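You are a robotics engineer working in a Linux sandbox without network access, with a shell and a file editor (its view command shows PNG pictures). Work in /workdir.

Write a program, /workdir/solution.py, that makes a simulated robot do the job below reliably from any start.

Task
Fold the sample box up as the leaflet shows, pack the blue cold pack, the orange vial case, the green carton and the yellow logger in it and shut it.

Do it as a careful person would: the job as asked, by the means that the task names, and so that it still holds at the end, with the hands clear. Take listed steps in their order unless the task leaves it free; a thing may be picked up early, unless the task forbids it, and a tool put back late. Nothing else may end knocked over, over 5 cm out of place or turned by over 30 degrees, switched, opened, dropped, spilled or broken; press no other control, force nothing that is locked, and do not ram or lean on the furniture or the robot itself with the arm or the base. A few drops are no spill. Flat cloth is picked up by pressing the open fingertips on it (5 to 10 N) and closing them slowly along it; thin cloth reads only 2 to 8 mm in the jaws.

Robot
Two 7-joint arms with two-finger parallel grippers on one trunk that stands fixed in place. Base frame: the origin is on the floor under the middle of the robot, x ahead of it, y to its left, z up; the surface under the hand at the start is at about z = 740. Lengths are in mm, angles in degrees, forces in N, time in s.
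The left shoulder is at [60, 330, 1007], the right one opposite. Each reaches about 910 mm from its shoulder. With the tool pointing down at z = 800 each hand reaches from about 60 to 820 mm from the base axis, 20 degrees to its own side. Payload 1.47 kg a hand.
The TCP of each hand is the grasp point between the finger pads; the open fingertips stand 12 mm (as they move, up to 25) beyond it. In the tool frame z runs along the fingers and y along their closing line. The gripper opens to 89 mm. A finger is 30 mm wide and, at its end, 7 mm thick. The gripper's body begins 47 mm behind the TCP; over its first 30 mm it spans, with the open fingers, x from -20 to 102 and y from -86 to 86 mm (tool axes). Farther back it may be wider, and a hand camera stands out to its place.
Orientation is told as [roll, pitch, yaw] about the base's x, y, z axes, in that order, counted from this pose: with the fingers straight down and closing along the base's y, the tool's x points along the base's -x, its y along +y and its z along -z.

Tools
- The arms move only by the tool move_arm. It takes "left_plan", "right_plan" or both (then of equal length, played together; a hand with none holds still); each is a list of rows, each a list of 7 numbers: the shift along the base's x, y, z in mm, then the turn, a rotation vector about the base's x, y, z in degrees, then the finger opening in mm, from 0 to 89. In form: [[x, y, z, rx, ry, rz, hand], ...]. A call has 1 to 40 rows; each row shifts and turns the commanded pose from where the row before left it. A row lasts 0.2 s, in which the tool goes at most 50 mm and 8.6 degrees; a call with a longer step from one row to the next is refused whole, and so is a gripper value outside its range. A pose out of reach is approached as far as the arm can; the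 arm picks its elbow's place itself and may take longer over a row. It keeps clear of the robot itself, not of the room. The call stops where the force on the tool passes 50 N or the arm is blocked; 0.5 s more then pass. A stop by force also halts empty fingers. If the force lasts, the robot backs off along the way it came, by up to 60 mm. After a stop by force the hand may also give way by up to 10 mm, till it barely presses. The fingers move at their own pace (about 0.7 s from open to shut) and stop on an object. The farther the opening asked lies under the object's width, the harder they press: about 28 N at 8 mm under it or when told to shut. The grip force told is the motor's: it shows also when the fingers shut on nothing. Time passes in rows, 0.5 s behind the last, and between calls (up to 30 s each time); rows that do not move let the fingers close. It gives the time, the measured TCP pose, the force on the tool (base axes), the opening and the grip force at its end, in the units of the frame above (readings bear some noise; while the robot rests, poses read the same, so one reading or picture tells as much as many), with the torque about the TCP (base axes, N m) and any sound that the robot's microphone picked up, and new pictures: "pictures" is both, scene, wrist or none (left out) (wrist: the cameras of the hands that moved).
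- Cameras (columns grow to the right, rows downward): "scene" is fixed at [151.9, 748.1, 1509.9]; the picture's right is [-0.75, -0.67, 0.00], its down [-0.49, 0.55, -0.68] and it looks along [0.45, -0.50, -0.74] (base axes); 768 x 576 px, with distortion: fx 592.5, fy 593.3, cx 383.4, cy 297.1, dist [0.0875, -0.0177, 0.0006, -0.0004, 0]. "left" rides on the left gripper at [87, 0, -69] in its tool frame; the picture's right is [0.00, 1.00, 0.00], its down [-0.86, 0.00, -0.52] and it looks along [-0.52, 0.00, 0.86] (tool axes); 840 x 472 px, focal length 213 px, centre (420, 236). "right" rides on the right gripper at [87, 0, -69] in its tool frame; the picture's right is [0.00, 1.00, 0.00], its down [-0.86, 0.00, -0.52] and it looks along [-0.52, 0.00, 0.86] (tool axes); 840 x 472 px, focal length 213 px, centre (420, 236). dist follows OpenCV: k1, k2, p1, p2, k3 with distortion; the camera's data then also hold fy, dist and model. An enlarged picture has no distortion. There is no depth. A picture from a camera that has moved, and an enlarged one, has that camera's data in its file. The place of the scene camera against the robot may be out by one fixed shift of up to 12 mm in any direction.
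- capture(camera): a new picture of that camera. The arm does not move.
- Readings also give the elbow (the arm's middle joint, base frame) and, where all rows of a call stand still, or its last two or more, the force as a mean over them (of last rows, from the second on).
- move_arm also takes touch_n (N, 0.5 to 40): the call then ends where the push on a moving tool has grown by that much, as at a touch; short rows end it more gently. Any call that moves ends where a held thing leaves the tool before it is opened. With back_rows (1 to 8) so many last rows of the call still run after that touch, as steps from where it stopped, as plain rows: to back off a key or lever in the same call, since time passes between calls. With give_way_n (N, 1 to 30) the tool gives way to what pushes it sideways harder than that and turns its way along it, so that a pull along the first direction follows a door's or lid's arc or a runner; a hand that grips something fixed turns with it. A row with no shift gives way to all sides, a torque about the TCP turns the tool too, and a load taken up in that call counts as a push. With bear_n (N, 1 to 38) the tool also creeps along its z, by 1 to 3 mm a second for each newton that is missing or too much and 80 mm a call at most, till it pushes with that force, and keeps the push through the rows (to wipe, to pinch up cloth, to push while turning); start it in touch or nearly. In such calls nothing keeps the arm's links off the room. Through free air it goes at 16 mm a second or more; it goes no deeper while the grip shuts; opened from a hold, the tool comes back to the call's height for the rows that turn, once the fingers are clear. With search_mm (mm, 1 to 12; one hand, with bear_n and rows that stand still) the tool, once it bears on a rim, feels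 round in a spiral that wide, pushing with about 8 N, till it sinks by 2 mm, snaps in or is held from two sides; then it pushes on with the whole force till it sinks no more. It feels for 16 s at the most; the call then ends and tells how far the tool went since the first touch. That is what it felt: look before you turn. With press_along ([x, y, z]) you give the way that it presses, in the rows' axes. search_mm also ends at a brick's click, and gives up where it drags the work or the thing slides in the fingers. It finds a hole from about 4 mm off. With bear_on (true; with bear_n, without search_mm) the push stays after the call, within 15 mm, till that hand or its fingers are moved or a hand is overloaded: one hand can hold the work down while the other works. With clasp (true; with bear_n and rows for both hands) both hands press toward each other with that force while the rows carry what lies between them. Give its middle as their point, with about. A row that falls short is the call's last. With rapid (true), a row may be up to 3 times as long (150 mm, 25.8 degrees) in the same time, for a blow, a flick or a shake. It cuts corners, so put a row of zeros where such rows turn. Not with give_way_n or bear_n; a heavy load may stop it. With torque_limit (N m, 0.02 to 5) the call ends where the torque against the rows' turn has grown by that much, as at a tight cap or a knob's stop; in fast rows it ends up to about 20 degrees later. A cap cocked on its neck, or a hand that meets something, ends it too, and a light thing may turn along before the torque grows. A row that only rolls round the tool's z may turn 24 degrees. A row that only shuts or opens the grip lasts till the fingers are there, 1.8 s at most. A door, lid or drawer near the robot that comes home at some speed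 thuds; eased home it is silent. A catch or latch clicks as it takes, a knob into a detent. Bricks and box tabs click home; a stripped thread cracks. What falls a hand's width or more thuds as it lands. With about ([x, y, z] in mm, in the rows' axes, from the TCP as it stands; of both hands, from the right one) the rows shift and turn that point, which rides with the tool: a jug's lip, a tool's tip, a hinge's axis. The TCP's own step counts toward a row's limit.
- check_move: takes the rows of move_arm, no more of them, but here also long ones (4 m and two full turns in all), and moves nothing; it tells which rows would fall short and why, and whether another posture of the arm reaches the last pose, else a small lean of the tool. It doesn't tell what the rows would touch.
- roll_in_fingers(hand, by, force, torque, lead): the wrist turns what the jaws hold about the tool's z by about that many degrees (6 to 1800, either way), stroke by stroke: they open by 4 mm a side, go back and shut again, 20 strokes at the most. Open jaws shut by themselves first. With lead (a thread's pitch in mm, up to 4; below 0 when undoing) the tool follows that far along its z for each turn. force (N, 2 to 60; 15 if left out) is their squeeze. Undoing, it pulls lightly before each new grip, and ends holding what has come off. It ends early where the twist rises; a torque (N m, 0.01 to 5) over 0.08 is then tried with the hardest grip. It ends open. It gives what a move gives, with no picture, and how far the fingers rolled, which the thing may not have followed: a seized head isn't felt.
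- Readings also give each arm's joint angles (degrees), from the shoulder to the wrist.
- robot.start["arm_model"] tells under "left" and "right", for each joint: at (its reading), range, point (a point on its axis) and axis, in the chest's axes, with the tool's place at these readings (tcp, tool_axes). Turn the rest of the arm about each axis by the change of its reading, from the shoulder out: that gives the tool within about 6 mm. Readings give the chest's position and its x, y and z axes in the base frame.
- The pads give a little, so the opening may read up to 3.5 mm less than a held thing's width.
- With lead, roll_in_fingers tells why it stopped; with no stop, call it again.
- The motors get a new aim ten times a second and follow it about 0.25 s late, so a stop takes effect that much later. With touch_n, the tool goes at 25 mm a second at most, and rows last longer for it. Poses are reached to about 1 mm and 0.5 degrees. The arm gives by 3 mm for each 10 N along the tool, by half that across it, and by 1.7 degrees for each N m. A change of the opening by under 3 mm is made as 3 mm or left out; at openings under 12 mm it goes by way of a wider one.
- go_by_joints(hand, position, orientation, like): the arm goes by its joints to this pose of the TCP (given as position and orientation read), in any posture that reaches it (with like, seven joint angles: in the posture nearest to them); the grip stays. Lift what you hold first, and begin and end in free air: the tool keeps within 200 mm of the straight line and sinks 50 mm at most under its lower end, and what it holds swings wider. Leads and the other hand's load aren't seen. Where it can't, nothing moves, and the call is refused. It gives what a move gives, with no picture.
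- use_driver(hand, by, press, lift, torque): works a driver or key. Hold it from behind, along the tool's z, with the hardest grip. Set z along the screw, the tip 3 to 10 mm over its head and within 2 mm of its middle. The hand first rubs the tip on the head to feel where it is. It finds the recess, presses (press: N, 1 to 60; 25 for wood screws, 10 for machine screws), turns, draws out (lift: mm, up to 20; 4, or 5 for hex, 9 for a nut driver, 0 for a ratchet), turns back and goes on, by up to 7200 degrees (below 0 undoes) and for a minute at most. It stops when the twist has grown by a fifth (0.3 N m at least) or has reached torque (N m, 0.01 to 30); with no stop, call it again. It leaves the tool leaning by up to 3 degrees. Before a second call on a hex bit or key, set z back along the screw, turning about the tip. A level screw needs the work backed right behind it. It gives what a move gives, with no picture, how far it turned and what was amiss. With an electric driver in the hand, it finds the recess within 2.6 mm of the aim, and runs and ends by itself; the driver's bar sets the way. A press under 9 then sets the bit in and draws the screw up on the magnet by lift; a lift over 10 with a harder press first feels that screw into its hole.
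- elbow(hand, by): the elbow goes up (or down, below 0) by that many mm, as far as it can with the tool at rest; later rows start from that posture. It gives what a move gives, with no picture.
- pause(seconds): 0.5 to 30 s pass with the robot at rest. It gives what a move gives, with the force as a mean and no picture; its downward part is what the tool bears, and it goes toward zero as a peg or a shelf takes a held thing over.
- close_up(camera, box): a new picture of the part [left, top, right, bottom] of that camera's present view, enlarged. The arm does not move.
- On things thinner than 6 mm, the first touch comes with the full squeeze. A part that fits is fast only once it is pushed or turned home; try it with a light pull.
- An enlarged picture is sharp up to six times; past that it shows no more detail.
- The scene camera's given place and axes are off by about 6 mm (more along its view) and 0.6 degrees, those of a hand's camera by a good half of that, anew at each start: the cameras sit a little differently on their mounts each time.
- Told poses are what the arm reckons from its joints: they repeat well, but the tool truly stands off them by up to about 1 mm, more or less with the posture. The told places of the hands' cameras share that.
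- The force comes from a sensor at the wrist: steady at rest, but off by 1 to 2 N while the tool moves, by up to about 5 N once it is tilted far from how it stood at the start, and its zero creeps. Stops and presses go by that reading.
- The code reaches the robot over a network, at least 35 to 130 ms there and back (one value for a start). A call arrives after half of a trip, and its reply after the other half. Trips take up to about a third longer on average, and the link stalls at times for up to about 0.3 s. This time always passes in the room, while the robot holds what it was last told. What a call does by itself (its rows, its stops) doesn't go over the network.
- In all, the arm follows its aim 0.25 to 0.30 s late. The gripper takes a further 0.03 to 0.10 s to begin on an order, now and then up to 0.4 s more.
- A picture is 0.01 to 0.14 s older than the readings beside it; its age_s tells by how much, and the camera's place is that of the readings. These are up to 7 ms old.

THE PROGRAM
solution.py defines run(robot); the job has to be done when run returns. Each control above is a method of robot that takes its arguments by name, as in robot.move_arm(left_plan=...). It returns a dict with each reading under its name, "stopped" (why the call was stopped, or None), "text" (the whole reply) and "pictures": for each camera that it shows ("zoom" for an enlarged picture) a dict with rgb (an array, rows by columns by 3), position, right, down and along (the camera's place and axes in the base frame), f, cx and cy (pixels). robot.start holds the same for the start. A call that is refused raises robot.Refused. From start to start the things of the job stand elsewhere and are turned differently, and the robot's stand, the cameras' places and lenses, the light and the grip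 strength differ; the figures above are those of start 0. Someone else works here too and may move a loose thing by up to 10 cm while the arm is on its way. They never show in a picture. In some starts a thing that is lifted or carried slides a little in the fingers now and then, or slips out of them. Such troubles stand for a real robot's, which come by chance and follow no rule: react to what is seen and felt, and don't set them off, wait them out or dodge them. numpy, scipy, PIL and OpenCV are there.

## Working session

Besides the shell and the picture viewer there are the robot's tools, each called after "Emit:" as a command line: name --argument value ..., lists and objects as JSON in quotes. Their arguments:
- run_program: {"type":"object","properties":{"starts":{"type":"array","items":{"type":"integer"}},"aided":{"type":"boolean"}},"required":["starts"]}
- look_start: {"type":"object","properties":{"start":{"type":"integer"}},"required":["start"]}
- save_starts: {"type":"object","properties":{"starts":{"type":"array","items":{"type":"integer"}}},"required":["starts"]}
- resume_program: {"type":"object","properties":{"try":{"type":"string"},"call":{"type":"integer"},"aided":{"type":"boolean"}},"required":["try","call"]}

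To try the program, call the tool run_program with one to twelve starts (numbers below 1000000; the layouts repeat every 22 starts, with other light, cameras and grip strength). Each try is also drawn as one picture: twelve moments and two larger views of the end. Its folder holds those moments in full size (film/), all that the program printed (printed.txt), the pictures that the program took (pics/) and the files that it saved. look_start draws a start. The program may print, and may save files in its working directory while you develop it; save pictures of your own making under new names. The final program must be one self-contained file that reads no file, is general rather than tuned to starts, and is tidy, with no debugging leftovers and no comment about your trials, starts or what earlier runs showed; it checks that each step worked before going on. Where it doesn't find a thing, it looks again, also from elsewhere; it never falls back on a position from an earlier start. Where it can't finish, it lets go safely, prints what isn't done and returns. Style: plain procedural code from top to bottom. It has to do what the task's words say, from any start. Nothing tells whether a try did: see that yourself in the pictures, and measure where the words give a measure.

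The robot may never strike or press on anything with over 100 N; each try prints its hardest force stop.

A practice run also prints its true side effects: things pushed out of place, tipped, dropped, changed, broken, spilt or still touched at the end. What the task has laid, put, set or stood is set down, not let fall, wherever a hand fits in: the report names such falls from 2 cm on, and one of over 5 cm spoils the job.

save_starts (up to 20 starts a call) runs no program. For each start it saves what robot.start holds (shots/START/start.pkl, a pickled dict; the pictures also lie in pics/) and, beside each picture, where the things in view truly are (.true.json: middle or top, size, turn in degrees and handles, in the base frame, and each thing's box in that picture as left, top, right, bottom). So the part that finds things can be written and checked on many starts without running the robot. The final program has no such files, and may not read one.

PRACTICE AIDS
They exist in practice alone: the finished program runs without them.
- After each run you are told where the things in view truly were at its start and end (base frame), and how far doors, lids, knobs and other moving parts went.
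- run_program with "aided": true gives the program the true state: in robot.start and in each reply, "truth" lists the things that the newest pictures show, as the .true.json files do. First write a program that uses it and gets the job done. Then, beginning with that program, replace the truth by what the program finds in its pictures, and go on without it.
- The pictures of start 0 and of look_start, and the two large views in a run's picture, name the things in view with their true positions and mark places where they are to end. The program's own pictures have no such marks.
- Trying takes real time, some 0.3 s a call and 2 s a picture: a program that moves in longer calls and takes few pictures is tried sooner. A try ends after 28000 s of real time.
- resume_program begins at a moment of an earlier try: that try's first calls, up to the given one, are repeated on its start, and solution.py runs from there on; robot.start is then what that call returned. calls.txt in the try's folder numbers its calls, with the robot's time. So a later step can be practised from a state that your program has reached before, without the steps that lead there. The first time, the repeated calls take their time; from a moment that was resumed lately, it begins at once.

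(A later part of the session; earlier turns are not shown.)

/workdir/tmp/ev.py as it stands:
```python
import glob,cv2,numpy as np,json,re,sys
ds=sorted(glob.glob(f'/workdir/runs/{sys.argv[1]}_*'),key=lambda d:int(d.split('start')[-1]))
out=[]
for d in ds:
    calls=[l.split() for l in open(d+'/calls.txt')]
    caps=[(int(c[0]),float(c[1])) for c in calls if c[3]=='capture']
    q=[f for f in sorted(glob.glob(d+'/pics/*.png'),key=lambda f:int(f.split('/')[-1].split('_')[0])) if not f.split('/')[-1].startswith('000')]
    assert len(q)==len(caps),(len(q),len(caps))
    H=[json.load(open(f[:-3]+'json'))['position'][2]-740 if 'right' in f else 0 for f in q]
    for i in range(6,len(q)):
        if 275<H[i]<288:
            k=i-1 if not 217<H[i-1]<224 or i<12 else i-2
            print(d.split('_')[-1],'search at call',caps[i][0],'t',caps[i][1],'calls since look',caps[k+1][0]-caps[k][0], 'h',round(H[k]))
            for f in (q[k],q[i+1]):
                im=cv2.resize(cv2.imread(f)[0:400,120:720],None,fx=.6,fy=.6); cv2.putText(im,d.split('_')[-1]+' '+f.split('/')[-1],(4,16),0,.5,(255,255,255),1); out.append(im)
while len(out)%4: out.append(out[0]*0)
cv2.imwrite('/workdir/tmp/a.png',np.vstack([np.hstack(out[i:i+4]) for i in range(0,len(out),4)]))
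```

View /workdir/tmp/packed.png

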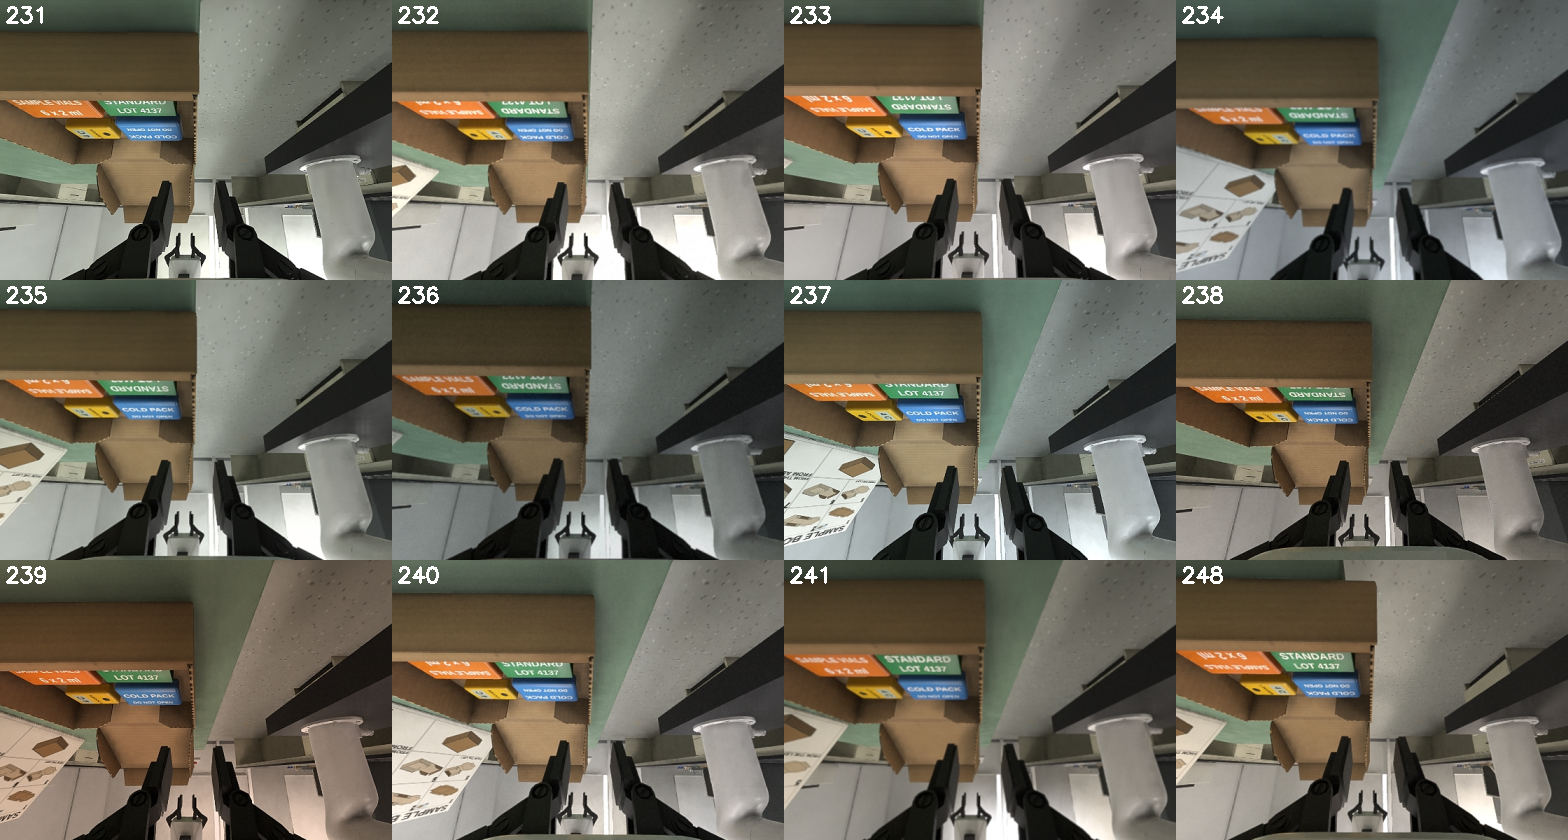

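View /workdir/tmp/shut.png

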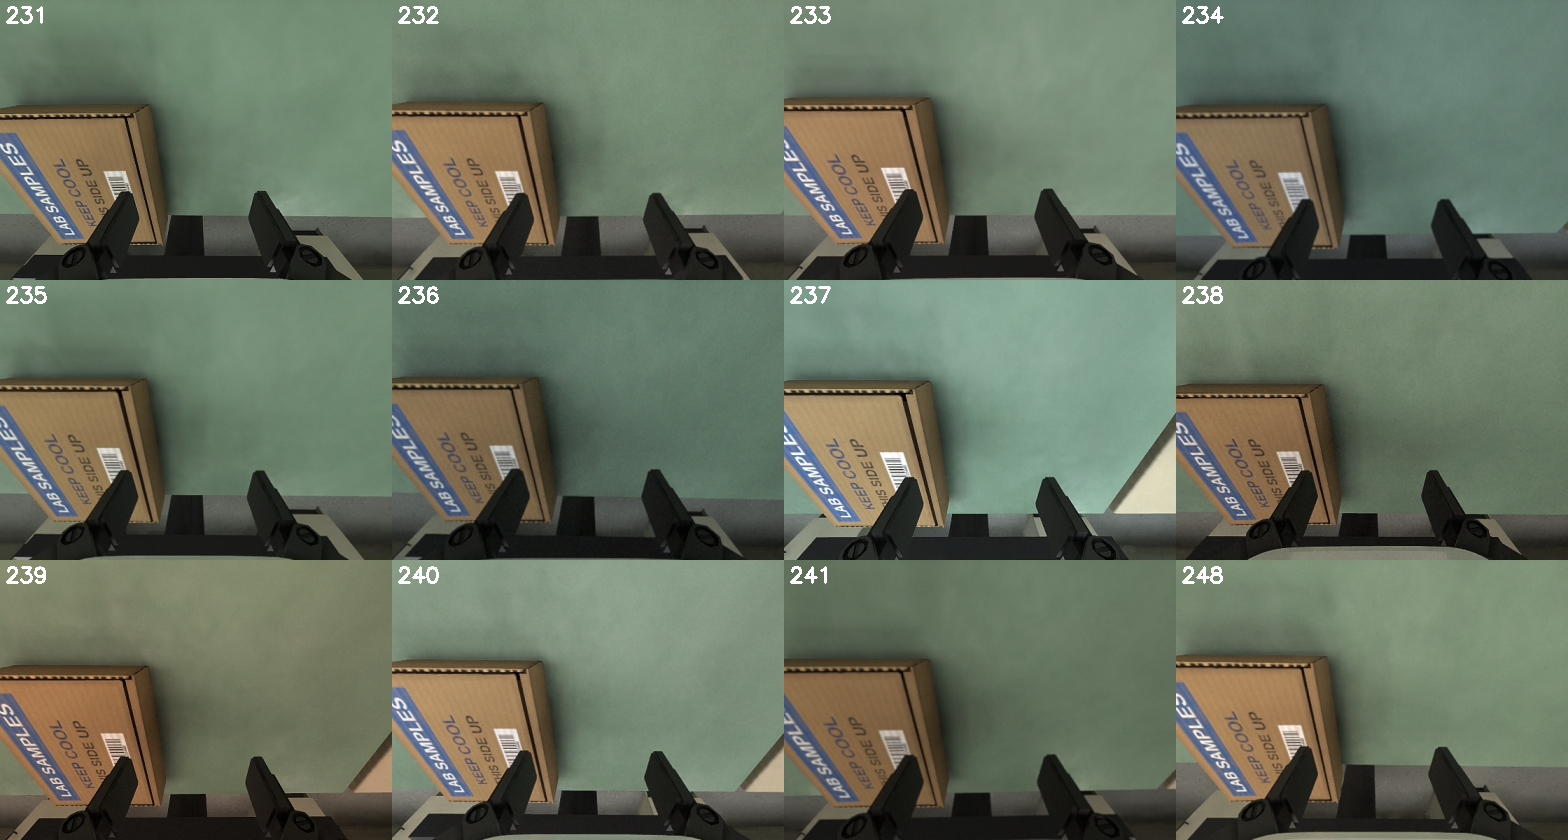

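```bash
cd /workdir && cmp solution.py dev/clean_103.py && echo same && wc -l solution.py && python3 tmp/ev.py 103 2>&1 | tail -30; ls tmp/*.py
```

```text
same
1499 solution.py
start231 search at call 18 t 45.1 calls since look 3 h 321
start234 search at call 27 t 58.8 calls since look 9 h 195
start240 search at call 274 t 559.0 calls since look 10 h 174
start240 search at call 323 t 635.9 calls since look 9 h 175
start248 search at call 288 t 583.2 calls since look 8 h 174
tmp/c.py
tmp/c68.py
tmp/ev.py
tmp/lint.py
tmp/m.py
tmp/reach.py
tmp/reach2.py
tmp/s.py
tmp/sv.py
tmp/t.py
tmp/t1.py
tmp/t10.py
tmp/t11.py
tmp/t2.py
tmp/t3.py
tmp/t4.py
tmp/t5.py
tmp/t6.py
tmp/t7.py
tmp/t8.py
tmp/t9.py
tmp/tidy.py
```

View /workdir/tmp/a.png

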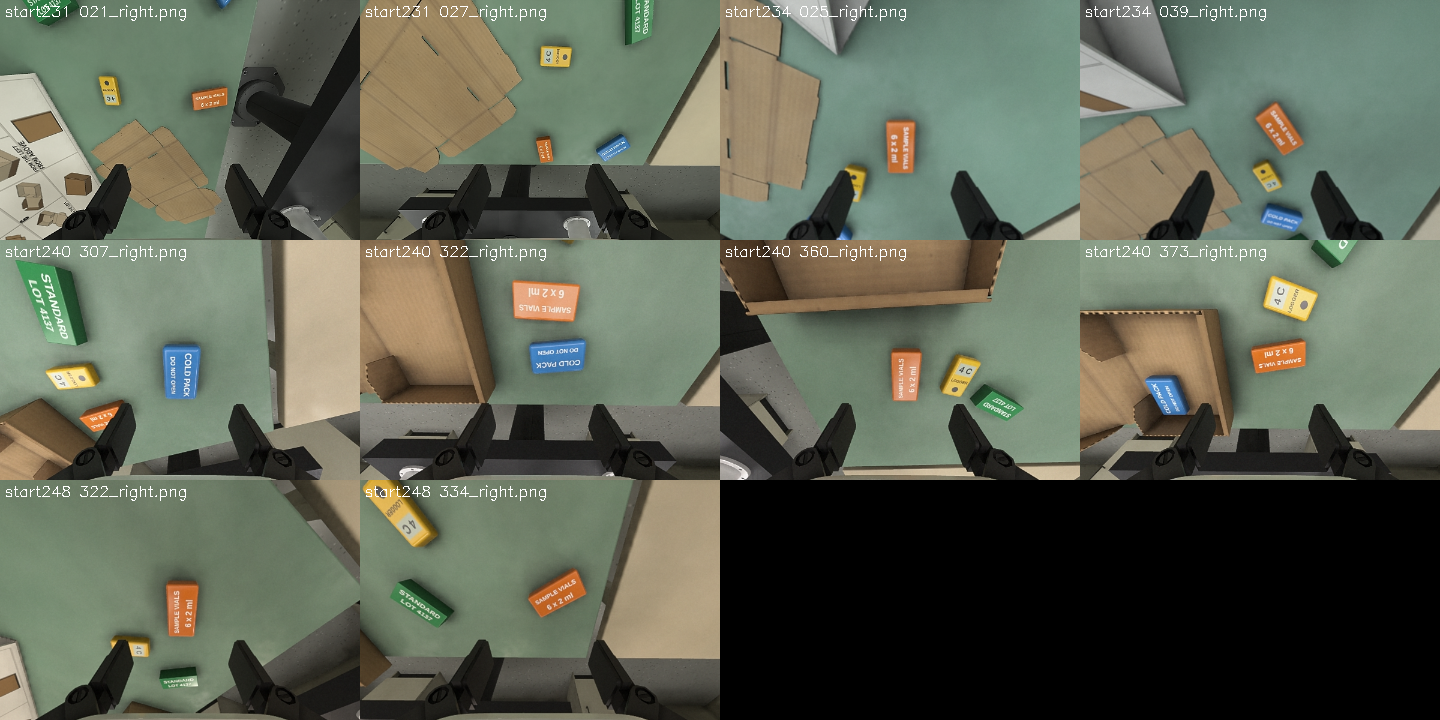

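Emit:
run_program --starts '[242,243,244,245,246,247,249,250,251,252]' --aided false

```text
start 242: the program ran to its end; ended at 751 s after 378 calls; force stops 0; side effects: none; picture: runs/104_start242/film.png
truly, at the start (base frame, mm): sample box middle [604.0, 249.0, 741.0], turned 14.0 degrees; blue cold pack middle [544.0, -255.0, 750.0], turned 129.0 degrees; sample box inside top [603.0, 251.0, 743.0], turned 14.0 degrees; orange vial case middle [453.0, -21.0, 751.0], turned 39.0 degrees; green carton middle [608.0, -47.0, 751.0], turned -112.0 degrees; yellow logger middle [711.0, 16.0, 749.0], turned 68.0 degrees; sample box left side middle [479.0, 218.0, 741.0], turned to 0.0 degrees (shut 90.0, open 0.0); sample box left back ear middle [453.0, 322.0, 741.0], turned to 0.0 degrees (shut 90.0, open 0.0); sample box left front ear middle [506.0, 113.0, 741.0], turned to -0.0 degrees (shut 90.0, open 0.0); sample box left lid wing middle [437.0, 428.0, 741.0], turned to 0.0 degrees (shut 90.0, open 0.0); sample box back wall middle [577.0, 354.0, 741.0], turned to -0.0 degrees (shut 90.0, open 0.0); sample box front wall middle [630.0, 144.0, 741.0], turned to -0.0 degrees (shut 90.0, open 0.0); sample box wall top middle [637.0, 115.0, 741.0], turned to -0.0 degrees (shut 90.0, open 0.0); sample box inner wall middle [644.0, 87.0, 741.0], turned to -0.0 degrees (shut 90.0, open 0.0); sample box lid middle [552.0, 454.0, 741.0], turned to 0.0 degrees (shut 90.0, open 0.0); sample box right side middle [728.0, 280.0, 741.0], turned to 0.0 degrees (shut 90.0, open 0.0)
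truly, at the end (base frame, mm): sample box middle [524.0, 101.0, 741.0], turned 0.0 degrees; blue cold pack middle [483.0, 133.0, 753.0], turned -180.0 degrees; sample box inside top [524.0, 102.0, 743.0], turned 0.0 degrees; yellow logger middle [568.0, 139.0, 752.0], turned 90.0 degrees; sample box wall top middle [524.0, 22.0, 794.0], turned to 92.6 degrees (shut 90.0, open 0.0); sample box front wall middle [524.0, 19.0, 768.0], turned to 89.5 degrees (shut 90.0, open 0.0); sample box inner wall middle [524.0, 26.0, 768.0], turned to 86.6 degrees (shut 90.0, open 0.0); sample box lid flap middle [524.0, 30.0, 770.0], turned to 86.6 degrees (shut 90.0, open 0.0); sample box lid middle [524.0, 108.0, 793.0], turned to 93.1 degrees (shut 90.0, open 0.0); sample box left lid wing middle [430.0, 104.0, 773.0], turned to 98.7 degrees (shut 90.0, open 0.0); sample box left side middle [423.0, 100.0, 768.0], turned to 90.4 degrees (shut 90.0, open 0.0); sample box right lid wing middle [619.0, 105.0, 773.0], turned to 96.2 degrees (shut 90.0, open 0.0); sample box right side middle [625.0, 101.0, 768.0], turned to 91.2 degrees (shut 90.0, open 0.0); sample box left back ear middle [451.0, 179.0, 768.0], turned to 89.5 degrees (shut 90.0, open 0.0); sample box back wall middle [523.0, 183.0, 768.0], turned to 87.7 degrees (shut 90.0, open 0.0); sample box right back ear middle [595.0, 179.0, 767.0], turned to 89.5 degrees (shut 90.0, open 0.0)
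truly, parts that move: sample box left side turns from 90 (shut) to 0 (open) degrees: 0 at the start, 0 to 157.1 on the way, 90.4 at the end; sample box left back ear turns from 90 (shut) to 0 (open) degrees: 0 at the start, -66.2 to 157.3 on the way, 89.5 at the end; sample box left front ear turns from 90 (shut) to 0 (open) degrees: -0 at the start, -66.2 to 157.7 on the way, 89.6 at the end; sample box left lid wing turns from 90 (shut) to 0 (open) degrees: 0 at the start, 0 to 165.8 on the way, 98.7 at the end; sample box back wall turns from 90 (shut) to 0 (open) degrees: -0 at the start, -0.4 to 90.5 on the way, 87.7 at the end; sample box front wall turns from 90 (shut) to 0 (open) degrees: -0 at the start, -0 to 90.6 on the way, 89.5 at the end; sample box wall top turns from 90 (shut) to 0 (open) degrees: -0 at the start, -0 to 98.5 on the way, 92.6 at the end; sample box inner wall turns from 90 (shut) to 0 (open) degrees: -0 at the start, -0 to 109.1 on the way, 86.6 at the end
The box is folded, packed and shut.

start 243: the program ran to its end; ended at 701 s after 355 calls; force stops 0; side effects: none; picture: runs/104_start243/film.png
truly, at the start (base frame, mm): sample box middle [634.0, 112.0, 741.0], turned 21.0 degrees; blue cold pack middle [660.0, -182.0, 750.0], turned 108.0 degrees; sample box inside top [633.0, 114.0, 743.0], turned 21.0 degrees; orange vial case middle [542.0, -132.0, 751.0], turned -21.0 degrees; green carton middle [480.0, -244.0, 751.0], turned -81.0 degrees; yellow logger middle [550.0, -245.0, 749.0], turned 167.0 degrees; sample box left side middle [514.0, 67.0, 741.0], turned to 0.0 degrees (shut 90.0, open 0.0); sample box left back ear middle [476.0, 168.0, 741.0], turned to 0.0 degrees (shut 90.0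, open 0.0); sample box left front ear middle [552.0, -33.0, 741.0], turned to -0.0 degrees (shut 90.0, open 0.0); sample box left lid wing middle [449.0, 272.0, 741.0], turned to 0.0 degrees (shut 90.0, open 0.0); sample box back wall middle [596.0, 214.0, 741.0], turned to -0.0 degrees (shut 90.0, open 0.0); sample box front wall middle [672.0, 11.0, 741.0], turned to -0.0 degrees (shut 90.0, open 0.0); sample box lid middle [560.0, 310.0, 741.0], turned to 0.0 degrees (shut 90.0, open 0.0); sample box wall top middle [682.0, -17.0, 741.0], turned to -0.0 degrees (shut 90.0, open 0.0); sample box inner wall middle [693.0, -45.0, 741.0], turned to -0.0 degrees (shut 90.0, open 0.0); sample box right side middle [754.0, 157.0, 741.0], turned to 0.0 degrees (shut 90.0, open 0.0)
truly, at the end (base frame, mm): sample box middle [521.0, 98.0, 741.0], turned -1.0 degrees; blue cold pack middle [483.0, 131.0, 753.0], turned 179.0 degrees; sample box inside top [521.0, 100.0, 743.0], turned -1.0 degrees; sample box wall top middle [519.0, 20.0, 794.0], turned to 92.6 degrees (shut 90.0, open 0.0); sample box front wall middle [519.0, 17.0, 768.0], turned to 89.5 degrees (shut 90.0, open 0.0); sample box inner wall middle [519.0, 24.0, 768.0], turned to 86.6 degrees (shut 90.0, open 0.0); sample box lid flap middle [519.0, 28.0, 770.0], turned to 86.6 degrees (shut 90.0, open 0.0); sample box right front ear middle [591.0, 19.0, 768.0], turned to 89.6 degrees (shut 90.0, open 0.0); sample box lid middle [521.0, 106.0, 793.0], turned to 93.2 degrees (shut 90.0, open 0.0); sample box left lid wing middle [427.0, 104.0, 773.0], turned to 99.4 degrees (shut 90.0, open 0.0); sample box left side middle [419.0, 101.0, 768.0], turned to 89.8 degrees (shut 90.0, open 0.0); sample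 box right lid wing middle [616.0, 101.0, 773.0], turned to 95.6 degrees (shut 90.0, open 0.0); sample box right side middle [622.0, 96.0, 768.0], turned to 89.9 degrees (shut 90.0, open 0.0); sample box left back ear middle [450.0, 178.0, 768.0], turned to 89.5 degrees (shut 90.0, open 0.0); sample box back wall middle [522.0, 181.0, 768.0], turned to 87.7 degrees (shut 90.0, open 0.0); sample box right back ear middle [595.0, 175.0, 768.0], turned to 89.5 degrees (shut 90.0, open 0.0)
truly, parts that move: sample box left side turns from 90 (shut) to 0 (open) degrees: 0 at the start, 0 to 156.7 on the way, 89.8 at the end; sample box left back ear turns from 90 (shut) to 0 (open) degrees: 0 at the start, -64.8 to 157 on the way, 89.5 at the end; sample box left front ear turns from 90 (shut) to 0 (open) degrees: -0 at the start, -64.8 to 159.6 on the way, 89.6 at the end; sample box left lid wing turns from 90 (shut) to 0 (open) degrees: 0 at the start, 0 to 167 on the way, 99.4 at the end; sample box back wall turns from 90 (shut) to 0 (open) degrees: -0 at the start, -0.5 to 90.5 on the way, 87.7 at the end; sample box front wall turns from 90 (shut) to 0 (open) degrees: -0 at the start, -0 to 90.6 on the way, 89.5 at the end; sample box lid turns from 90 (shut) to 0 (open) degrees: 0 at the start, -0.4 to 93.2 on the way, 93.2 at the end; sample box wall top turns from 90 (shut) to 0 (open) degrees: -0 at the start, -0 to 98.3 on the way, 92.6 at the end
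The box is folded, packed and shut.

start 244: the program ran to its end; ended at 709 s after 353 calls; force stops 0; side effects: none; picture: runs/104_start244/film.png
truly, at the start (base frame, mm): sample box middle [575.0, 99.0, 741.0], turned 14.0 degrees; blue cold pack middle [610.0, -240.0, 750.0], turned -127.0 degrees; sample box inside top [575.0, 101.0, 743.0], turned 14.0 degrees; orange vial case middle [466.0, -117.0, 751.0], turned 153.0 degrees; green carton middle [722.0, -162.0, 751.0], turned -172.0 degrees; yellow logger middle [777.0, -251.0, 749.0], turned -8.0 degrees; sample box back wall middle [550.0, 204.0, 741.0], turned to -0.0 degrees (shut 90.0, open 0.0); sample box left back ear middle [425.0, 173.0, 741.0], turned to 0.0 degrees (shut 90.0, open 0.0); sample box lid middle [525.0, 304.0, 741.0], turned to -0.0 degrees (shut 90.0, open 0.0); sample box left side middle [451.0, 69.0, 741.0], turned to 0.0 degrees (shut 90.0, open 0.0); sample box left lid wing middle [410.0, 280.0, 741.0], turned to 0.0 degrees (shut 90.0, open 0.0); sample box right back ear middle [674.0, 234.0, 741.0], turned to 0.0 degrees (shut 90.0, open 0.0); sample box right side middle [700.0, 130.0, 741.0], turned to 0.0 degrees (shut 90.0, open 0.0); sample box right lid wing middle [638.0, 336.0, 741.0], turned to 0.0 degrees (shut 90.0, open 0.0); sample box front wall middle [601.0, -6.0, 741.0], turned to -0.0 degrees (shut 90.0, open 0.0); sample box lid flap middle [501.0, 400.0, 741.0], turned to 0.0 degrees (shut 90.0, open 0.0)
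truly, at the end (base frame, mm): sample box middle [523.0, 96.0, 741.0], turned 0.0 degrees; blue cold pack middle [484.0, 126.0, 753.0], turned -180.0 degrees; sample box inside top [523.0, 98.0, 743.0], turned 0.0 degrees; green carton middle [481.0, 65.0, 754.0], turned -180.0 degrees; yellow logger middle [568.0, 131.0, 752.0], turned -90.0 degrees; sample box wall top middle [523.0, 17.0, 794.0], turned to 92.8 degrees (shut 90.0, open 0.0); sample box front wall middle [523.0, 14.0, 768.0], turned to 89.5 degrees (shut 90.0, open 0.0); sample box inner wall middle [523.0, 21.0, 768.0], turned to 86.5 degrees (shut 90.0, open 0.0); sample box lid flap middle [523.0, 26.0, 770.0], turned to 86.7 degrees (shut 90.0, open 0.0); sample box lid middle [523.0, 103.0, 793.0], turned to 93.1 degrees (shut 90.0, open 0.0); sample box left lid wing middle [430.0, 100.0, 773.0], turned to 100.1 degrees (shut 90.0, open 0.0); sample box left side middle [422.0, 96.0, 768.0], turned to 90.3 degrees (shut 90.0, open 0.0); sample box right lid wing middle [618.0, 100.0, 773.0], turned to 96.7 degrees (shut 90.0, open 0.0); sample box right side middle [624.0, 96.0, 768.0], turned to 90.7 degrees (shut 90.0, open 0.0); sample box left back ear middle [451.0, 174.0, 768.0], turned to 89.5 degrees (shut 90.0, open 0.0); sample box back wall middle [523.0, 179.0, 768.0], turned to 87.7 degrees (shut 90.0, open 0.0)
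truly, parts that move: sample box back wall turns from 90 (shut) to 0 (open) degrees: -0 at the start, -0.5 to 90.5 on the way, 87.7 at the end; sample box left back ear turns from 90 (shut) to 0 (open) degrees: 0 at the start, -64.7 to 158.8 on the way, 89.5 at the end; sample box lid turns from 90 (shut) to 0 (open) degrees: -0 at the start, -0.2 to 93.1 on the way, 93.1 at the end; sample box left side turns from 90 (shut) to 0 (open) degrees: 0 at the start, 0 to 156.7 on the way, 90.3 at the end; sample box left lid wing turns from 90 (shut) to 0 (open) degrees: 0 at the start, -0.5 to 168.2 on the way, 100.1 at the end; sample box right back ear turns from 90 (shut) to 0 (open) degrees: 0 at the start, -68.5 to 159 on the way, 89.6 at the end; sample box right side turns from 90 (shut) to 0 (open) degrees: 0 at the start, 0 to 157.9 on the way, 90.7 at the end; sample box right lid wing turns from 90 (shut) to 0 (open) degrees: 0 at the start, 0 to 167 on the way, 96.7 at the end
The box is folded, packed and shut.

start 245: the program ran to its end; ended at 684 s after 341 calls; force stops 0; side effects: none; picture: runs/104_start245/film.png
truly, at the start (base frame, mm): sample box middle [503.0, 209.0, 741.0], turned 8.0 degrees; blue cold pack middle [540.0, -72.0, 750.0], turned -56.0 degrees; sample box inside top [503.0, 210.0, 743.0], turned 8.0 degrees; orange vial case middle [736.0, -145.0, 751.0], turned 52.0 degrees; green carton middle [419.0, -120.0, 751.0], turned 38.0 degrees; yellow logger middle [466.0, -248.0, 749.0], turned 24.0 degrees; sample box left side middle [376.0, 190.0, 741.0], turned to 0.0 degrees (shut 90.0, open 0.0); sample box left front ear middle [392.0, 84.0, 741.0], turned to -0.0 degrees (shut 90.0, open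 0.0); sample box front wall middle [519.0, 102.0, 741.0], turned to -0.0 degrees (shut 90.0, open 0.0); sample box wall top middle [523.0, 72.0, 741.0], turned to -0.0 degrees (shut 90.0, open 0.0); sample box left back ear middle [360.0, 296.0, 741.0], turned to 0.0 degrees (shut 90.0, open 0.0); sample box back wall middle [487.0, 316.0, 741.0], turned to -0.0 degrees (shut 90.0, open 0.0); sample box inner wall middle [527.0, 43.0, 741.0], turned to -0.0 degrees (shut 90.0, open 0.0); sample box right side middle [630.0, 228.0, 741.0], turned to 0.0 degrees (shut 90.0, open 0.0); sample box right front ear middle [645.0, 121.0, 741.0], turned to -0.0 degrees (shut 90.0, open 0.0); sample box left lid wing middle [355.0, 404.0, 741.0], turned to 0.0 degrees (shut 90.0, open 0.0)
truly, at the end (base frame, mm): sample box middle [523.0, 97.0, 741.0], turned 0.0 degrees; sample box inside top [523.0, 99.0, 743.0], turned 0.0 degrees; orange vial case middle [566.0, 71.0, 754.0], turned 0.0 degrees; sample box wall top middle [523.0, 18.0, 794.0], turned to 92.7 degrees (shut 90.0, open 0.0); sample box front wall middle [523.0, 15.0, 768.0], turned to 89.5 degrees (shut 90.0, open 0.0); sample box inner wall middle [523.0, 22.0, 768.0], turned to 86.5 degrees (shut 90.0, open 0.0); sample box lid flap middle [523.0, 27.0, 769.0], turned to 86.1 degrees (shut 90.0, open 0.0); sample box lid middle [523.0, 104.0, 793.0], turned to 93.7 degrees (shut 90.0, open 0.0); sample box left lid wing middle [429.0, 101.0, 772.0], turned to 98.6 degrees (shut 90.0, open 0.0); sample box left side middle [421.0, 97.0, 768.0], turned to 90.2 degrees (shut 90.0, open 0.0); sample box right lid wing middle [618.0, 101.0, 772.0], turned to 94.9 degrees (shut 90.0, open 0.0); sample box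 right side middle [624.0, 97.0, 768.0], turned to 90.5 degrees (shut 90.0, open 0.0); sample box left back ear middle [450.0, 175.0, 768.0], turned to 89.5 degrees (shut 90.0, open 0.0); sample box back wall middle [523.0, 180.0, 768.0], turned to 87.7 degrees (shut 90.0, open 0.0); sample box right back ear middle [594.0, 175.0, 768.0], turned to 89.6 degrees (shut 90.0, open 0.0)
truly, parts that move: sample box left side turns from 90 (shut) to 0 (open) degrees: 0 at the start, 0 to 157.1 on the way, 90.2 at the end; sample box left front ear turns from 90 (shut) to 0 (open) degrees: -0 at the start, -66.2 to 158 on the way, 89.6 at the end; sample box front wall turns from 90 (shut) to 0 (open) degrees: -0 at the start, -0 to 90.6 on the way, 89.5 at the end; sample box wall top turns from 90 (shut) to 0 (open) degrees: -0 at the start, -0 to 98.5 on the way, 92.7 at the end; sample box left back ear turns from 90 (shut) to 0 (open) degrees: 0 at the start, -66.2 to 158.9 on the way, 89.5 at the end; sample box back wall turns from 90 (shut) to 0 (open) degrees: -0 at the start, -0.2 to 90.5 on the way, 87.7 at the end; sample box inner wall turns from 90 (shut) to 0 (open) degrees: -0 at the start, -0 to 109.3 on the way, 86.5 at the end; sample box right side turns from 90 (shut) to 0 (open) degrees: 0 at the start, 0 to 157.9 on the way, 90.5 at the end
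The box is folded, packed and shut.

start 246: the program ran to its end; ended at 727 s after 359 calls; force stops 0; side effects: none; picture: runs/104_start246/film.png
truly, at the start (base frame, mm): sample box middle [542.0, 142.0, 741.0], turned -6.0 degrees; blue cold pack middle [798.0, -50.0, 750.0], turned 144.0 degrees; sample box inside top [542.0, 144.0, 743.0], turned -6.0 degrees; orange vial case middle [607.0, -126.0, 751.0], turned -82.0 degrees; green carton middle [440.0, -171.0, 751.0], turned 140.0 degrees; yellow logger middle [495.0, -304.0, 749.0], turned -1.0 degrees; sample box left side middle [414.0, 154.0, 741.0], turned to 0.0 degrees (shut 90.0, open 0.0); sample box left back ear middle [425.0, 261.0, 741.0], turned to 0.0 degrees (shut 90.0, open 0.0); sample box left front ear middle [404.0, 47.0, 741.0], turned to -0.0 degrees (shut 90.0, open 0.0); sample box back wall middle [552.0, 250.0, 741.0], turned to -0.0 degrees (shut 90.0, open 0.0); sample box front wall middle [531.0, 34.0, 741.0], turned to -0.0 degrees (shut 90.0, open 0.0); sample box wall top middle [528.0, 4.0, 741.0], turned to -0.0 degrees (shut 90.0, open 0.0); sample box inner wall middle [525.0, -25.0, 741.0], turned to -0.0 degrees (shut 90.0, open 0.0); sample box left lid wing middle [446.0, 367.0, 741.0], turned to 0.0 degrees (shut 90.0, open 0.0); sample box lid middle [562.0, 352.0, 741.0], turned to 0.0 degrees (shut 90.0, open 0.0); sample box right side middle [669.0, 130.0, 741.0], turned to 0.0 degrees (shut 90.0, open 0.0)
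truly, at the end (base frame, mm): sample box middle [524.0, 101.0, 741.0], turned -1.0 degrees; blue cold pack middle [484.0, 134.0, 753.0], turned 179.0 degrees; sample box inside top [524.0, 103.0, 743.0], turned -1.0 degrees; green carton middle [481.0, 73.0, 754.0], turned 178.0 degrees; sample box wall top middle [522.0, 23.0, 794.0], turned to 92.7 degrees (shut 90.0, open 0.0); sample box front wall middle [522.0, 19.0, 768.0], turned to 89.5 degrees (shut 90.0, open 0.0); sample box inner wall middle [522.0, 27.0, 768.0], turned to 86.5 degrees (shut 90.0, open 0.0); sample box lid flap middle [522.0, 31.0, 770.0], turned to 86.5 degrees (shut 90.0, open 0.0); sample box right front ear middle [594.0, 21.0, 768.0], turned to 89.6 degrees (shut 90.0, open 0.0); sample box lid middle [524.0, 108.0, 793.0], turned to 93.2 degrees (shut 90.0, open 0.0); sample box left lid wing middle [430.0, 107.0, 773.0], turned to 99.3 degrees (shut 90.0, open 0.0); sample box left side middle [422.0, 103.0, 768.0], turned to 90.3 degrees (shut 90.0, open 0.0); sample box right lid wing middle [619.0, 104.0, 773.0], turned to 94.7 degrees (shut 90.0, open 0.0); sample box right side middle [625.0, 99.0, 768.0], turned to 90.1 degrees (shut 90.0, open 0.0); sample box left back ear middle [453.0, 181.0, 768.0], turned to 89.5 degrees (shut 90.0, open 0.0); sample box back wall middle [525.0, 184.0, 768.0], turned to 87.7 degrees (shut 90.0, open 0.0)
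truly, parts that move: sample box left side turns from 90 (shut) to 0 (open) degrees: 0 at the start, 0 to 156.9 on the way, 90.3 at the end; sample box left back ear turns from 90 (shut) to 0 (open) degrees: 0 at the start, -65.5 to 157.4 on the way, 89.5 at the end; sample box left front ear turns from 90 (shut) to 0 (open) degrees: -0 at the start, -65.6 to 159.8 on the way, 89.6 at the end; sample box back wall turns from 90 (shut) to 0 (open) degrees: -0 at the start, -0.4 to 90.5 on the way, 87.7 at the end; sample box front wall turns from 90 (shut) to 0 (open) degrees: -0 at the start, -0 to 90.6 on the way, 89.5 at the end; sample box wall top turns from 90 (shut) to 0 (open) degrees: -0 at the start, -0 to 98.3 on the way, 92.7 at the end; sample box inner wall turns from 90 (shut) to 0 (open) degrees: -0 at the start, -0 to 108.7 on the way, 86.5 at the end; sample box left lid wing turns from 90 (shut) to 0 (open) degrees: 0 at the start, 0 to 166.8 on the way, 99.3 at the end
The box is folded, packed and shut.

start 247: the program ran to its end; ended at 687 s after 350 calls; force stops 0; side effects: none; picture: runs/104_start247/film.png
truly, at the start (base frame, mm): sample box middle [613.0, 224.0, 741.0], turned 36.0 degrees; blue cold pack middle [447.0, 39.0, 750.0], turned -171.0 degrees; sample box inside top [612.0, 226.0, 743.0], turned 36.0 degrees; orange vial case middle [512.0, -199.0, 751.0], turned -123.0 degrees; green carton middle [469.0, -68.0, 751.0], turned -95.0 degrees; yellow logger middle [583.0, -95.0, 749.0], turned -79.0 degrees; sample box back wall middle [550.0, 312.0, 741.0], turned to -0.0 degrees (shut 90.0, open 0.0); sample box right back ear middle [653.0, 386.0, 741.0], turned to 0.0 degrees (shut 90.0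, open 0.0); sample box lid middle [489.0, 395.0, 741.0], turned to 0.0 degrees (shut 90.0, open 0.0); sample box right lid wing middle [582.0, 467.0, 741.0], turned to 0.0 degrees (shut 90.0, open 0.0); sample box right side middle [717.0, 300.0, 741.0], turned to 0.0 degrees (shut 90.0, open 0.0); sample box left back ear middle [446.0, 236.0, 741.0], turned to 0.0 degrees (shut 90.0, open 0.0); sample box left lid wing middle [392.0, 329.0, 741.0], turned to 0.0 degrees (shut 90.0, open 0.0); sample box left side middle [510.0, 149.0, 741.0], turned to 0.0 degrees (shut 90.0, open 0.0); sample box lid flap middle [431.0, 475.0, 741.0], turned to 0.0 degrees (shut 90.0, open 0.0); sample box front wall middle [677.0, 137.0, 741.0], turned to -0.0 degrees (shut 90.0, open 0.0)
truly, at the end (base frame, mm): sample box middle [523.0, 102.0, 741.0], turned 0.0 degrees; blue cold pack middle [483.0, 133.0, 753.0], turned 180.0 degrees; sample box inside top [523.0, 104.0, 743.0], turned 0.0 degrees; sample box wall top middle [523.0, 24.0, 794.0], turned to 92.6 degrees (shut 90.0, open 0.0); sample box front wall middle [523.0, 20.0, 768.0], turned to 89.5 degrees (shut 90.0, open 0.0); sample box inner wall middle [523.0, 27.0, 768.0], turned to 86.6 degrees (shut 90.0, open 0.0); sample box lid flap middle [523.0, 32.0, 771.0], turned to 87.1 degrees (shut 90.0, open 0.0); sample box right front ear middle [595.0, 23.0, 768.0], turned to 89.6 degrees (shut 90.0, open 0.0); sample box lid middle [523.0, 109.0, 794.0], turned to 92.7 degrees (shut 90.0, open 0.0); sample box left lid wing middle [430.0, 106.0, 774.0], turned to 100.0 degrees (shut 90.0, open 0.0); sample box left side middle [422.0, 103.0, 768.0], turned to 90.3 degrees (shut 90.0, open 0.0); sample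 box right lid wing middle [618.0, 105.0, 774.0], turned to 95.2 degrees (shut 90.0, open 0.0); sample box right side middle [625.0, 102.0, 768.0], turned to 90.1 degrees (shut 90.0, open 0.0); sample box left back ear middle [452.0, 181.0, 768.0], turned to 89.5 degrees (shut 90.0, open 0.0); sample box back wall middle [524.0, 185.0, 768.0], turned to 87.7 degrees (shut 90.0, open 0.0); sample box right back ear middle [596.0, 180.0, 768.0], turned to 89.6 degrees (shut 90.0, open 0.0)
truly, parts that move: sample box back wall turns from 90 (shut) to 0 (open) degrees: -0 at the start, -0.3 to 90.5 on the way, 87.7 at the end; sample box right back ear turns from 90 (shut) to 0 (open) degrees: 0 at the start, -68.4 to 158.6 on the way, 89.6 at the end; sample box lid turns from 90 (shut) to 0 (open) degrees: 0 at the start, -0.1 to 92.7 on the way, 92.7 at the end; sample box right lid wing turns from 90 (shut) to 0 (open) degrees: 0 at the start, 0 to 166.3 on the way, 95.2 at the end; sample box right side turns from 90 (shut) to 0 (open) degrees: 0 at the start, 0 to 157.9 on the way, 90.1 at the end; sample box left back ear turns from 90 (shut) to 0 (open) degrees: 0 at the start, -68 to 160.2 on the way, 89.5 at the end; sample box left lid wing turns from 90 (shut) to 0 (open) degrees: 0 at the start, 0 to 168 on the way, 100 at the end; sample box left side turns from 90 (shut) to 0 (open) degrees: 0 at the start, 0 to 157.6 on the way, 90.3 at the end
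The box is folded, packed and shut.

start 249: the program ran to its end; ended at 723 s after 357 calls; force stops 0; side effects: none; picture: runs/104_start249/film.png
truly, at the start (base frame, mm): sample box middle [563.0, 126.0, 741.0], turned 142.0 degrees; blue cold pack middle [679.0, -302.0, 750.0], turned 102.0 degrees; sample box inside top [562.0, 125.0, 743.0], turned 142.0 degrees; orange vial case middle [548.0, -218.0, 751.0], turned 65.0 degrees; green carton middle [697.0, -182.0, 751.0], turned -150.0 degrees; yellow logger middle [490.0, -370.0, 749.0], turned 8.0 degrees; sample box back wall middle [497.0, 40.0, 741.0], turned to -0.0 degrees (shut 90.0, open 0.0); sample box right back ear middle [396.0, 119.0, 741.0], turned to 0.0 degrees (shut 90.0, open 0.0); sample box right side middle [461.0, 204.0, 741.0], turned to 0.0 degrees (shut 90.0, open 0.0); sample box right lid wing middle [339.0, 28.0, 741.0], turned to 0.0 degrees (shut 90.0, open 0.0); sample box lid middle [434.0, -41.0, 741.0], turned to -0.0 degrees (shut 90.0, open 0.0); sample box left back ear middle [598.0, -37.0, 741.0], turned to 0.0 degrees (shut 90.0, open 0.0); sample box left side middle [664.0, 48.0, 741.0], turned to 0.0 degrees (shut 90.0, open 0.0); sample box front wall middle [629.0, 212.0, 741.0], turned to -0.0 degrees (shut 90.0, open 0.0); sample box right front ear middle [527.0, 289.0, 741.0], turned to -0.0 degrees (shut 90.0, open 0.0); sample box left lid wing middle [524.0, -116.0, 741.0], turned to 0.0 degrees (shut 90.0, open 0.0)
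truly, at the end (base frame, mm): sample box middle [521.0, 99.0, 741.0], turned -1.0 degrees; blue cold pack middle [481.0, 132.0, 753.0], turned 179.0 degrees; sample box inside top [521.0, 101.0, 743.0], turned -1.0 degrees; orange vial case middle [562.0, 72.0, 754.0], turned -1.0 degrees; green carton middle [477.0, 70.0, 754.0], turned 179.0 degrees; sample box wall top middle [519.0, 21.0, 794.0], turned to 91.8 degrees (shut 90.0, open 0.0); sample box front wall middle [519.0, 18.0, 768.0], turned to 89.5 degrees (shut 90.0, open 0.0); sample box inner wall middle [519.0, 25.0, 768.0], turned to 87.4 degrees (shut 90.0, open 0.0); sample box lid flap middle [519.0, 29.0, 771.0], turned to 86.9 degrees (shut 90.0, open 0.0); sample box lid middle [521.0, 106.0, 794.0], turned to 92.9 degrees (shut 90.0, open 0.0); sample box left lid wing middle [427.0, 105.0, 773.0], turned to 98.9 degrees (shut 90.0, open 0.0); sample box left side middle [419.0, 102.0, 768.0], turned to 90.4 degrees (shut 90.0, open 0.0); sample box right lid wing middle [616.0, 101.0, 773.0], turned to 95.6 degrees (shut 90.0, open 0.0); sample box right side middle [622.0, 97.0, 768.0], turned to 90.2 degrees (shut 90.0, open 0.0); sample box left back ear middle [450.0, 179.0, 768.0], turned to 89.5 degrees (shut 90.0, open 0.0); sample box back wall middle [523.0, 182.0, 768.0], turned to 87.7 degrees (shut 90.0, open 0.0)
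truly, parts that move: sample box back wall turns from 90 (shut) to 0 (open) degrees: -0 at the start, -0.2 to 90.5 on the way, 87.7 at the end; sample box right back ear turns from 90 (shut) to 0 (open) degrees: 0 at the start, -71 to 158.1 on the way, 89.5 at the end; sample box right side turns from 90 (shut) to 0 (open) degrees: 0 at the start, 0 to 158.6 on the way, 90.2 at the end; sample box right lid wing turns from 90 (shut) to 0 (open) degrees: 0 at the start, 0 to 165.8 on the way, 95.6 at the end; sample box lid turns from 90 (shut) to 0 (open) degrees: -0 at the start, -0.3 to 92.9 on the way, 92.9 at the end; sample box left back ear turns from 90 (shut) to 0 (open) degrees: 0 at the start, -37.6 to 157.9 on the way, 89.5 at the end; sample box left side turns from 90 (shut) to 0 (open) degrees: 0 at the start, 0 to 149.1 on the way, 90.4 at the end; sample box front wall turns from 90 (shut) to 0 (open) degrees: -0 at the start, -0 to 90.6 on the way, 89.5 at the end
The box is folded, packed and shut.

start 250: the program ran to its end; ended at 703 s after 350 calls; force stops 0; side effects: none; picture: runs/104_start250/film.png
truly, at the start (base frame, mm): sample box middle [478.0, 212.0, 741.0], turned 36.0 degrees; blue cold pack middle [482.0, -88.0, 750.0], turned 39.0 degrees; sample box inside top [477.0, 214.0, 743.0], turned 36.0 degrees; orange vial case middle [522.0, -257.0, 751.0], turned -25.0 degrees; green carton middle [400.0, -224.0, 751.0], turned 0.0 degrees; yellow logger middle [579.0, -121.0, 749.0], turned -95.0 degrees; sample box left side middle [375.0, 137.0, 741.0], turned to 0.0 degrees (shut 90.0, open 0.0); sample box left front ear middle [438.0, 50.0, 741.0], turned to -0.0 degrees (shut 90.0, open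 0.0); sample box left back ear middle [311.0, 224.0, 741.0], turned to 0.0 degrees (shut 90.0, open 0.0); sample box inner wall middle [577.0, 77.0, 741.0], turned to -0.0 degrees (shut 90.0, open 0.0); sample box front wall middle [542.0, 125.0, 741.0], turned to -0.0 degrees (shut 90.0, open 0.0); sample box back wall middle [415.0, 300.0, 741.0], turned to -0.0 degrees (shut 90.0, open 0.0); sample box wall top middle [560.0, 101.0, 741.0], turned to -0.0 degrees (shut 90.0, open 0.0); sample box left lid wing middle [257.0, 317.0, 741.0], turned to 0.0 degrees (shut 90.0, open 0.0); sample box lid middle [354.0, 383.0, 741.0], turned to -0.0 degrees (shut 90.0, open 0.0); sample box right side middle [582.0, 288.0, 741.0], turned to 0.0 degrees (shut 90.0, open 0.0)
truly, at the end (base frame, mm): sample box middle [522.0, 99.0, 741.0], turned 0.0 degrees; sample box inside top [522.0, 101.0, 743.0], turned 0.0 degrees; green carton middle [479.0, 68.0, 754.0], turned 1.0 degrees; sample box wall top middle [522.0, 21.0, 794.0], turned to 92.5 degrees (shut 90.0, open 0.0); sample box front wall middle [522.0, 17.0, 768.0], turned to 89.5 degrees (shut 90.0, open 0.0); sample box inner wall middle [522.0, 25.0, 768.0], turned to 86.7 degrees (shut 90.0, open 0.0); sample box lid flap middle [522.0, 29.0, 770.0], turned to 86.8 degrees (shut 90.0, open 0.0); sample box right front ear middle [594.0, 21.0, 768.0], turned to 89.6 degrees (shut 90.0, open 0.0); sample box lid middle [522.0, 106.0, 794.0], turned to 93.0 degrees (shut 90.0, open 0.0); sample box left lid wing middle [428.0, 103.0, 773.0], turned to 99.8 degrees (shut 90.0, open 0.0); sample box left side middle [420.0, 99.0, 768.0], turned to 90.2 degrees (shut 90.0, open 0.0); sample box right lid wing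 middle [617.0, 104.0, 773.0], turned to 94.7 degrees (shut 90.0, open 0.0); sample box right side middle [623.0, 100.0, 768.0], turned to 90.0 degrees (shut 90.0, open 0.0); sample box left back ear middle [450.0, 177.0, 768.0], turned to 89.5 degrees (shut 90.0, open 0.0); sample box back wall middle [522.0, 182.0, 768.0], turned to 87.7 degrees (shut 90.0, open 0.0); sample box right back ear middle [594.0, 178.0, 768.0], turned to 89.5 degrees (shut 90.0, open 0.0)
truly, parts that move: sample box left side turns from 90 (shut) to 0 (open) degrees: 0 at the start, 0 to 157.1 on the way, 90.2 at the end; sample box left front ear turns from 90 (shut) to 0 (open) degrees: -0 at the start, -66.3 to 157.9 on the way, 89.6 at the end; sample box left back ear turns from 90 (shut) to 0 (open) degrees: 0 at the start, -66.3 to 158.4 on the way, 89.5 at the end; sample box inner wall turns from 90 (shut) to 0 (open) degrees: -0 at the start, -0 to 109 on the way, 86.7 at the end; sample box front wall turns from 90 (shut) to 0 (open) degrees: -0 at the start, -0 to 90.6 on the way, 89.5 at the end; sample box back wall turns from 90 (shut) to 0 (open) degrees: -0 at the start, -0.4 to 90.5 on the way, 87.7 at the end; sample box wall top turns from 90 (shut) to 0 (open) degrees: -0 at the start, -0 to 98.3 on the way, 92.5 at the end; sample box left lid wing turns from 90 (shut) to 0 (open) degrees: 0 at the start, 0 to 167.7 on the way, 99.8 at the end
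The box is folded, packed and shut.

start 251: the program ran to its end; ended at 850 s after 414 calls; force stops 0; side effects: none; picture: runs/104_start251/film.png
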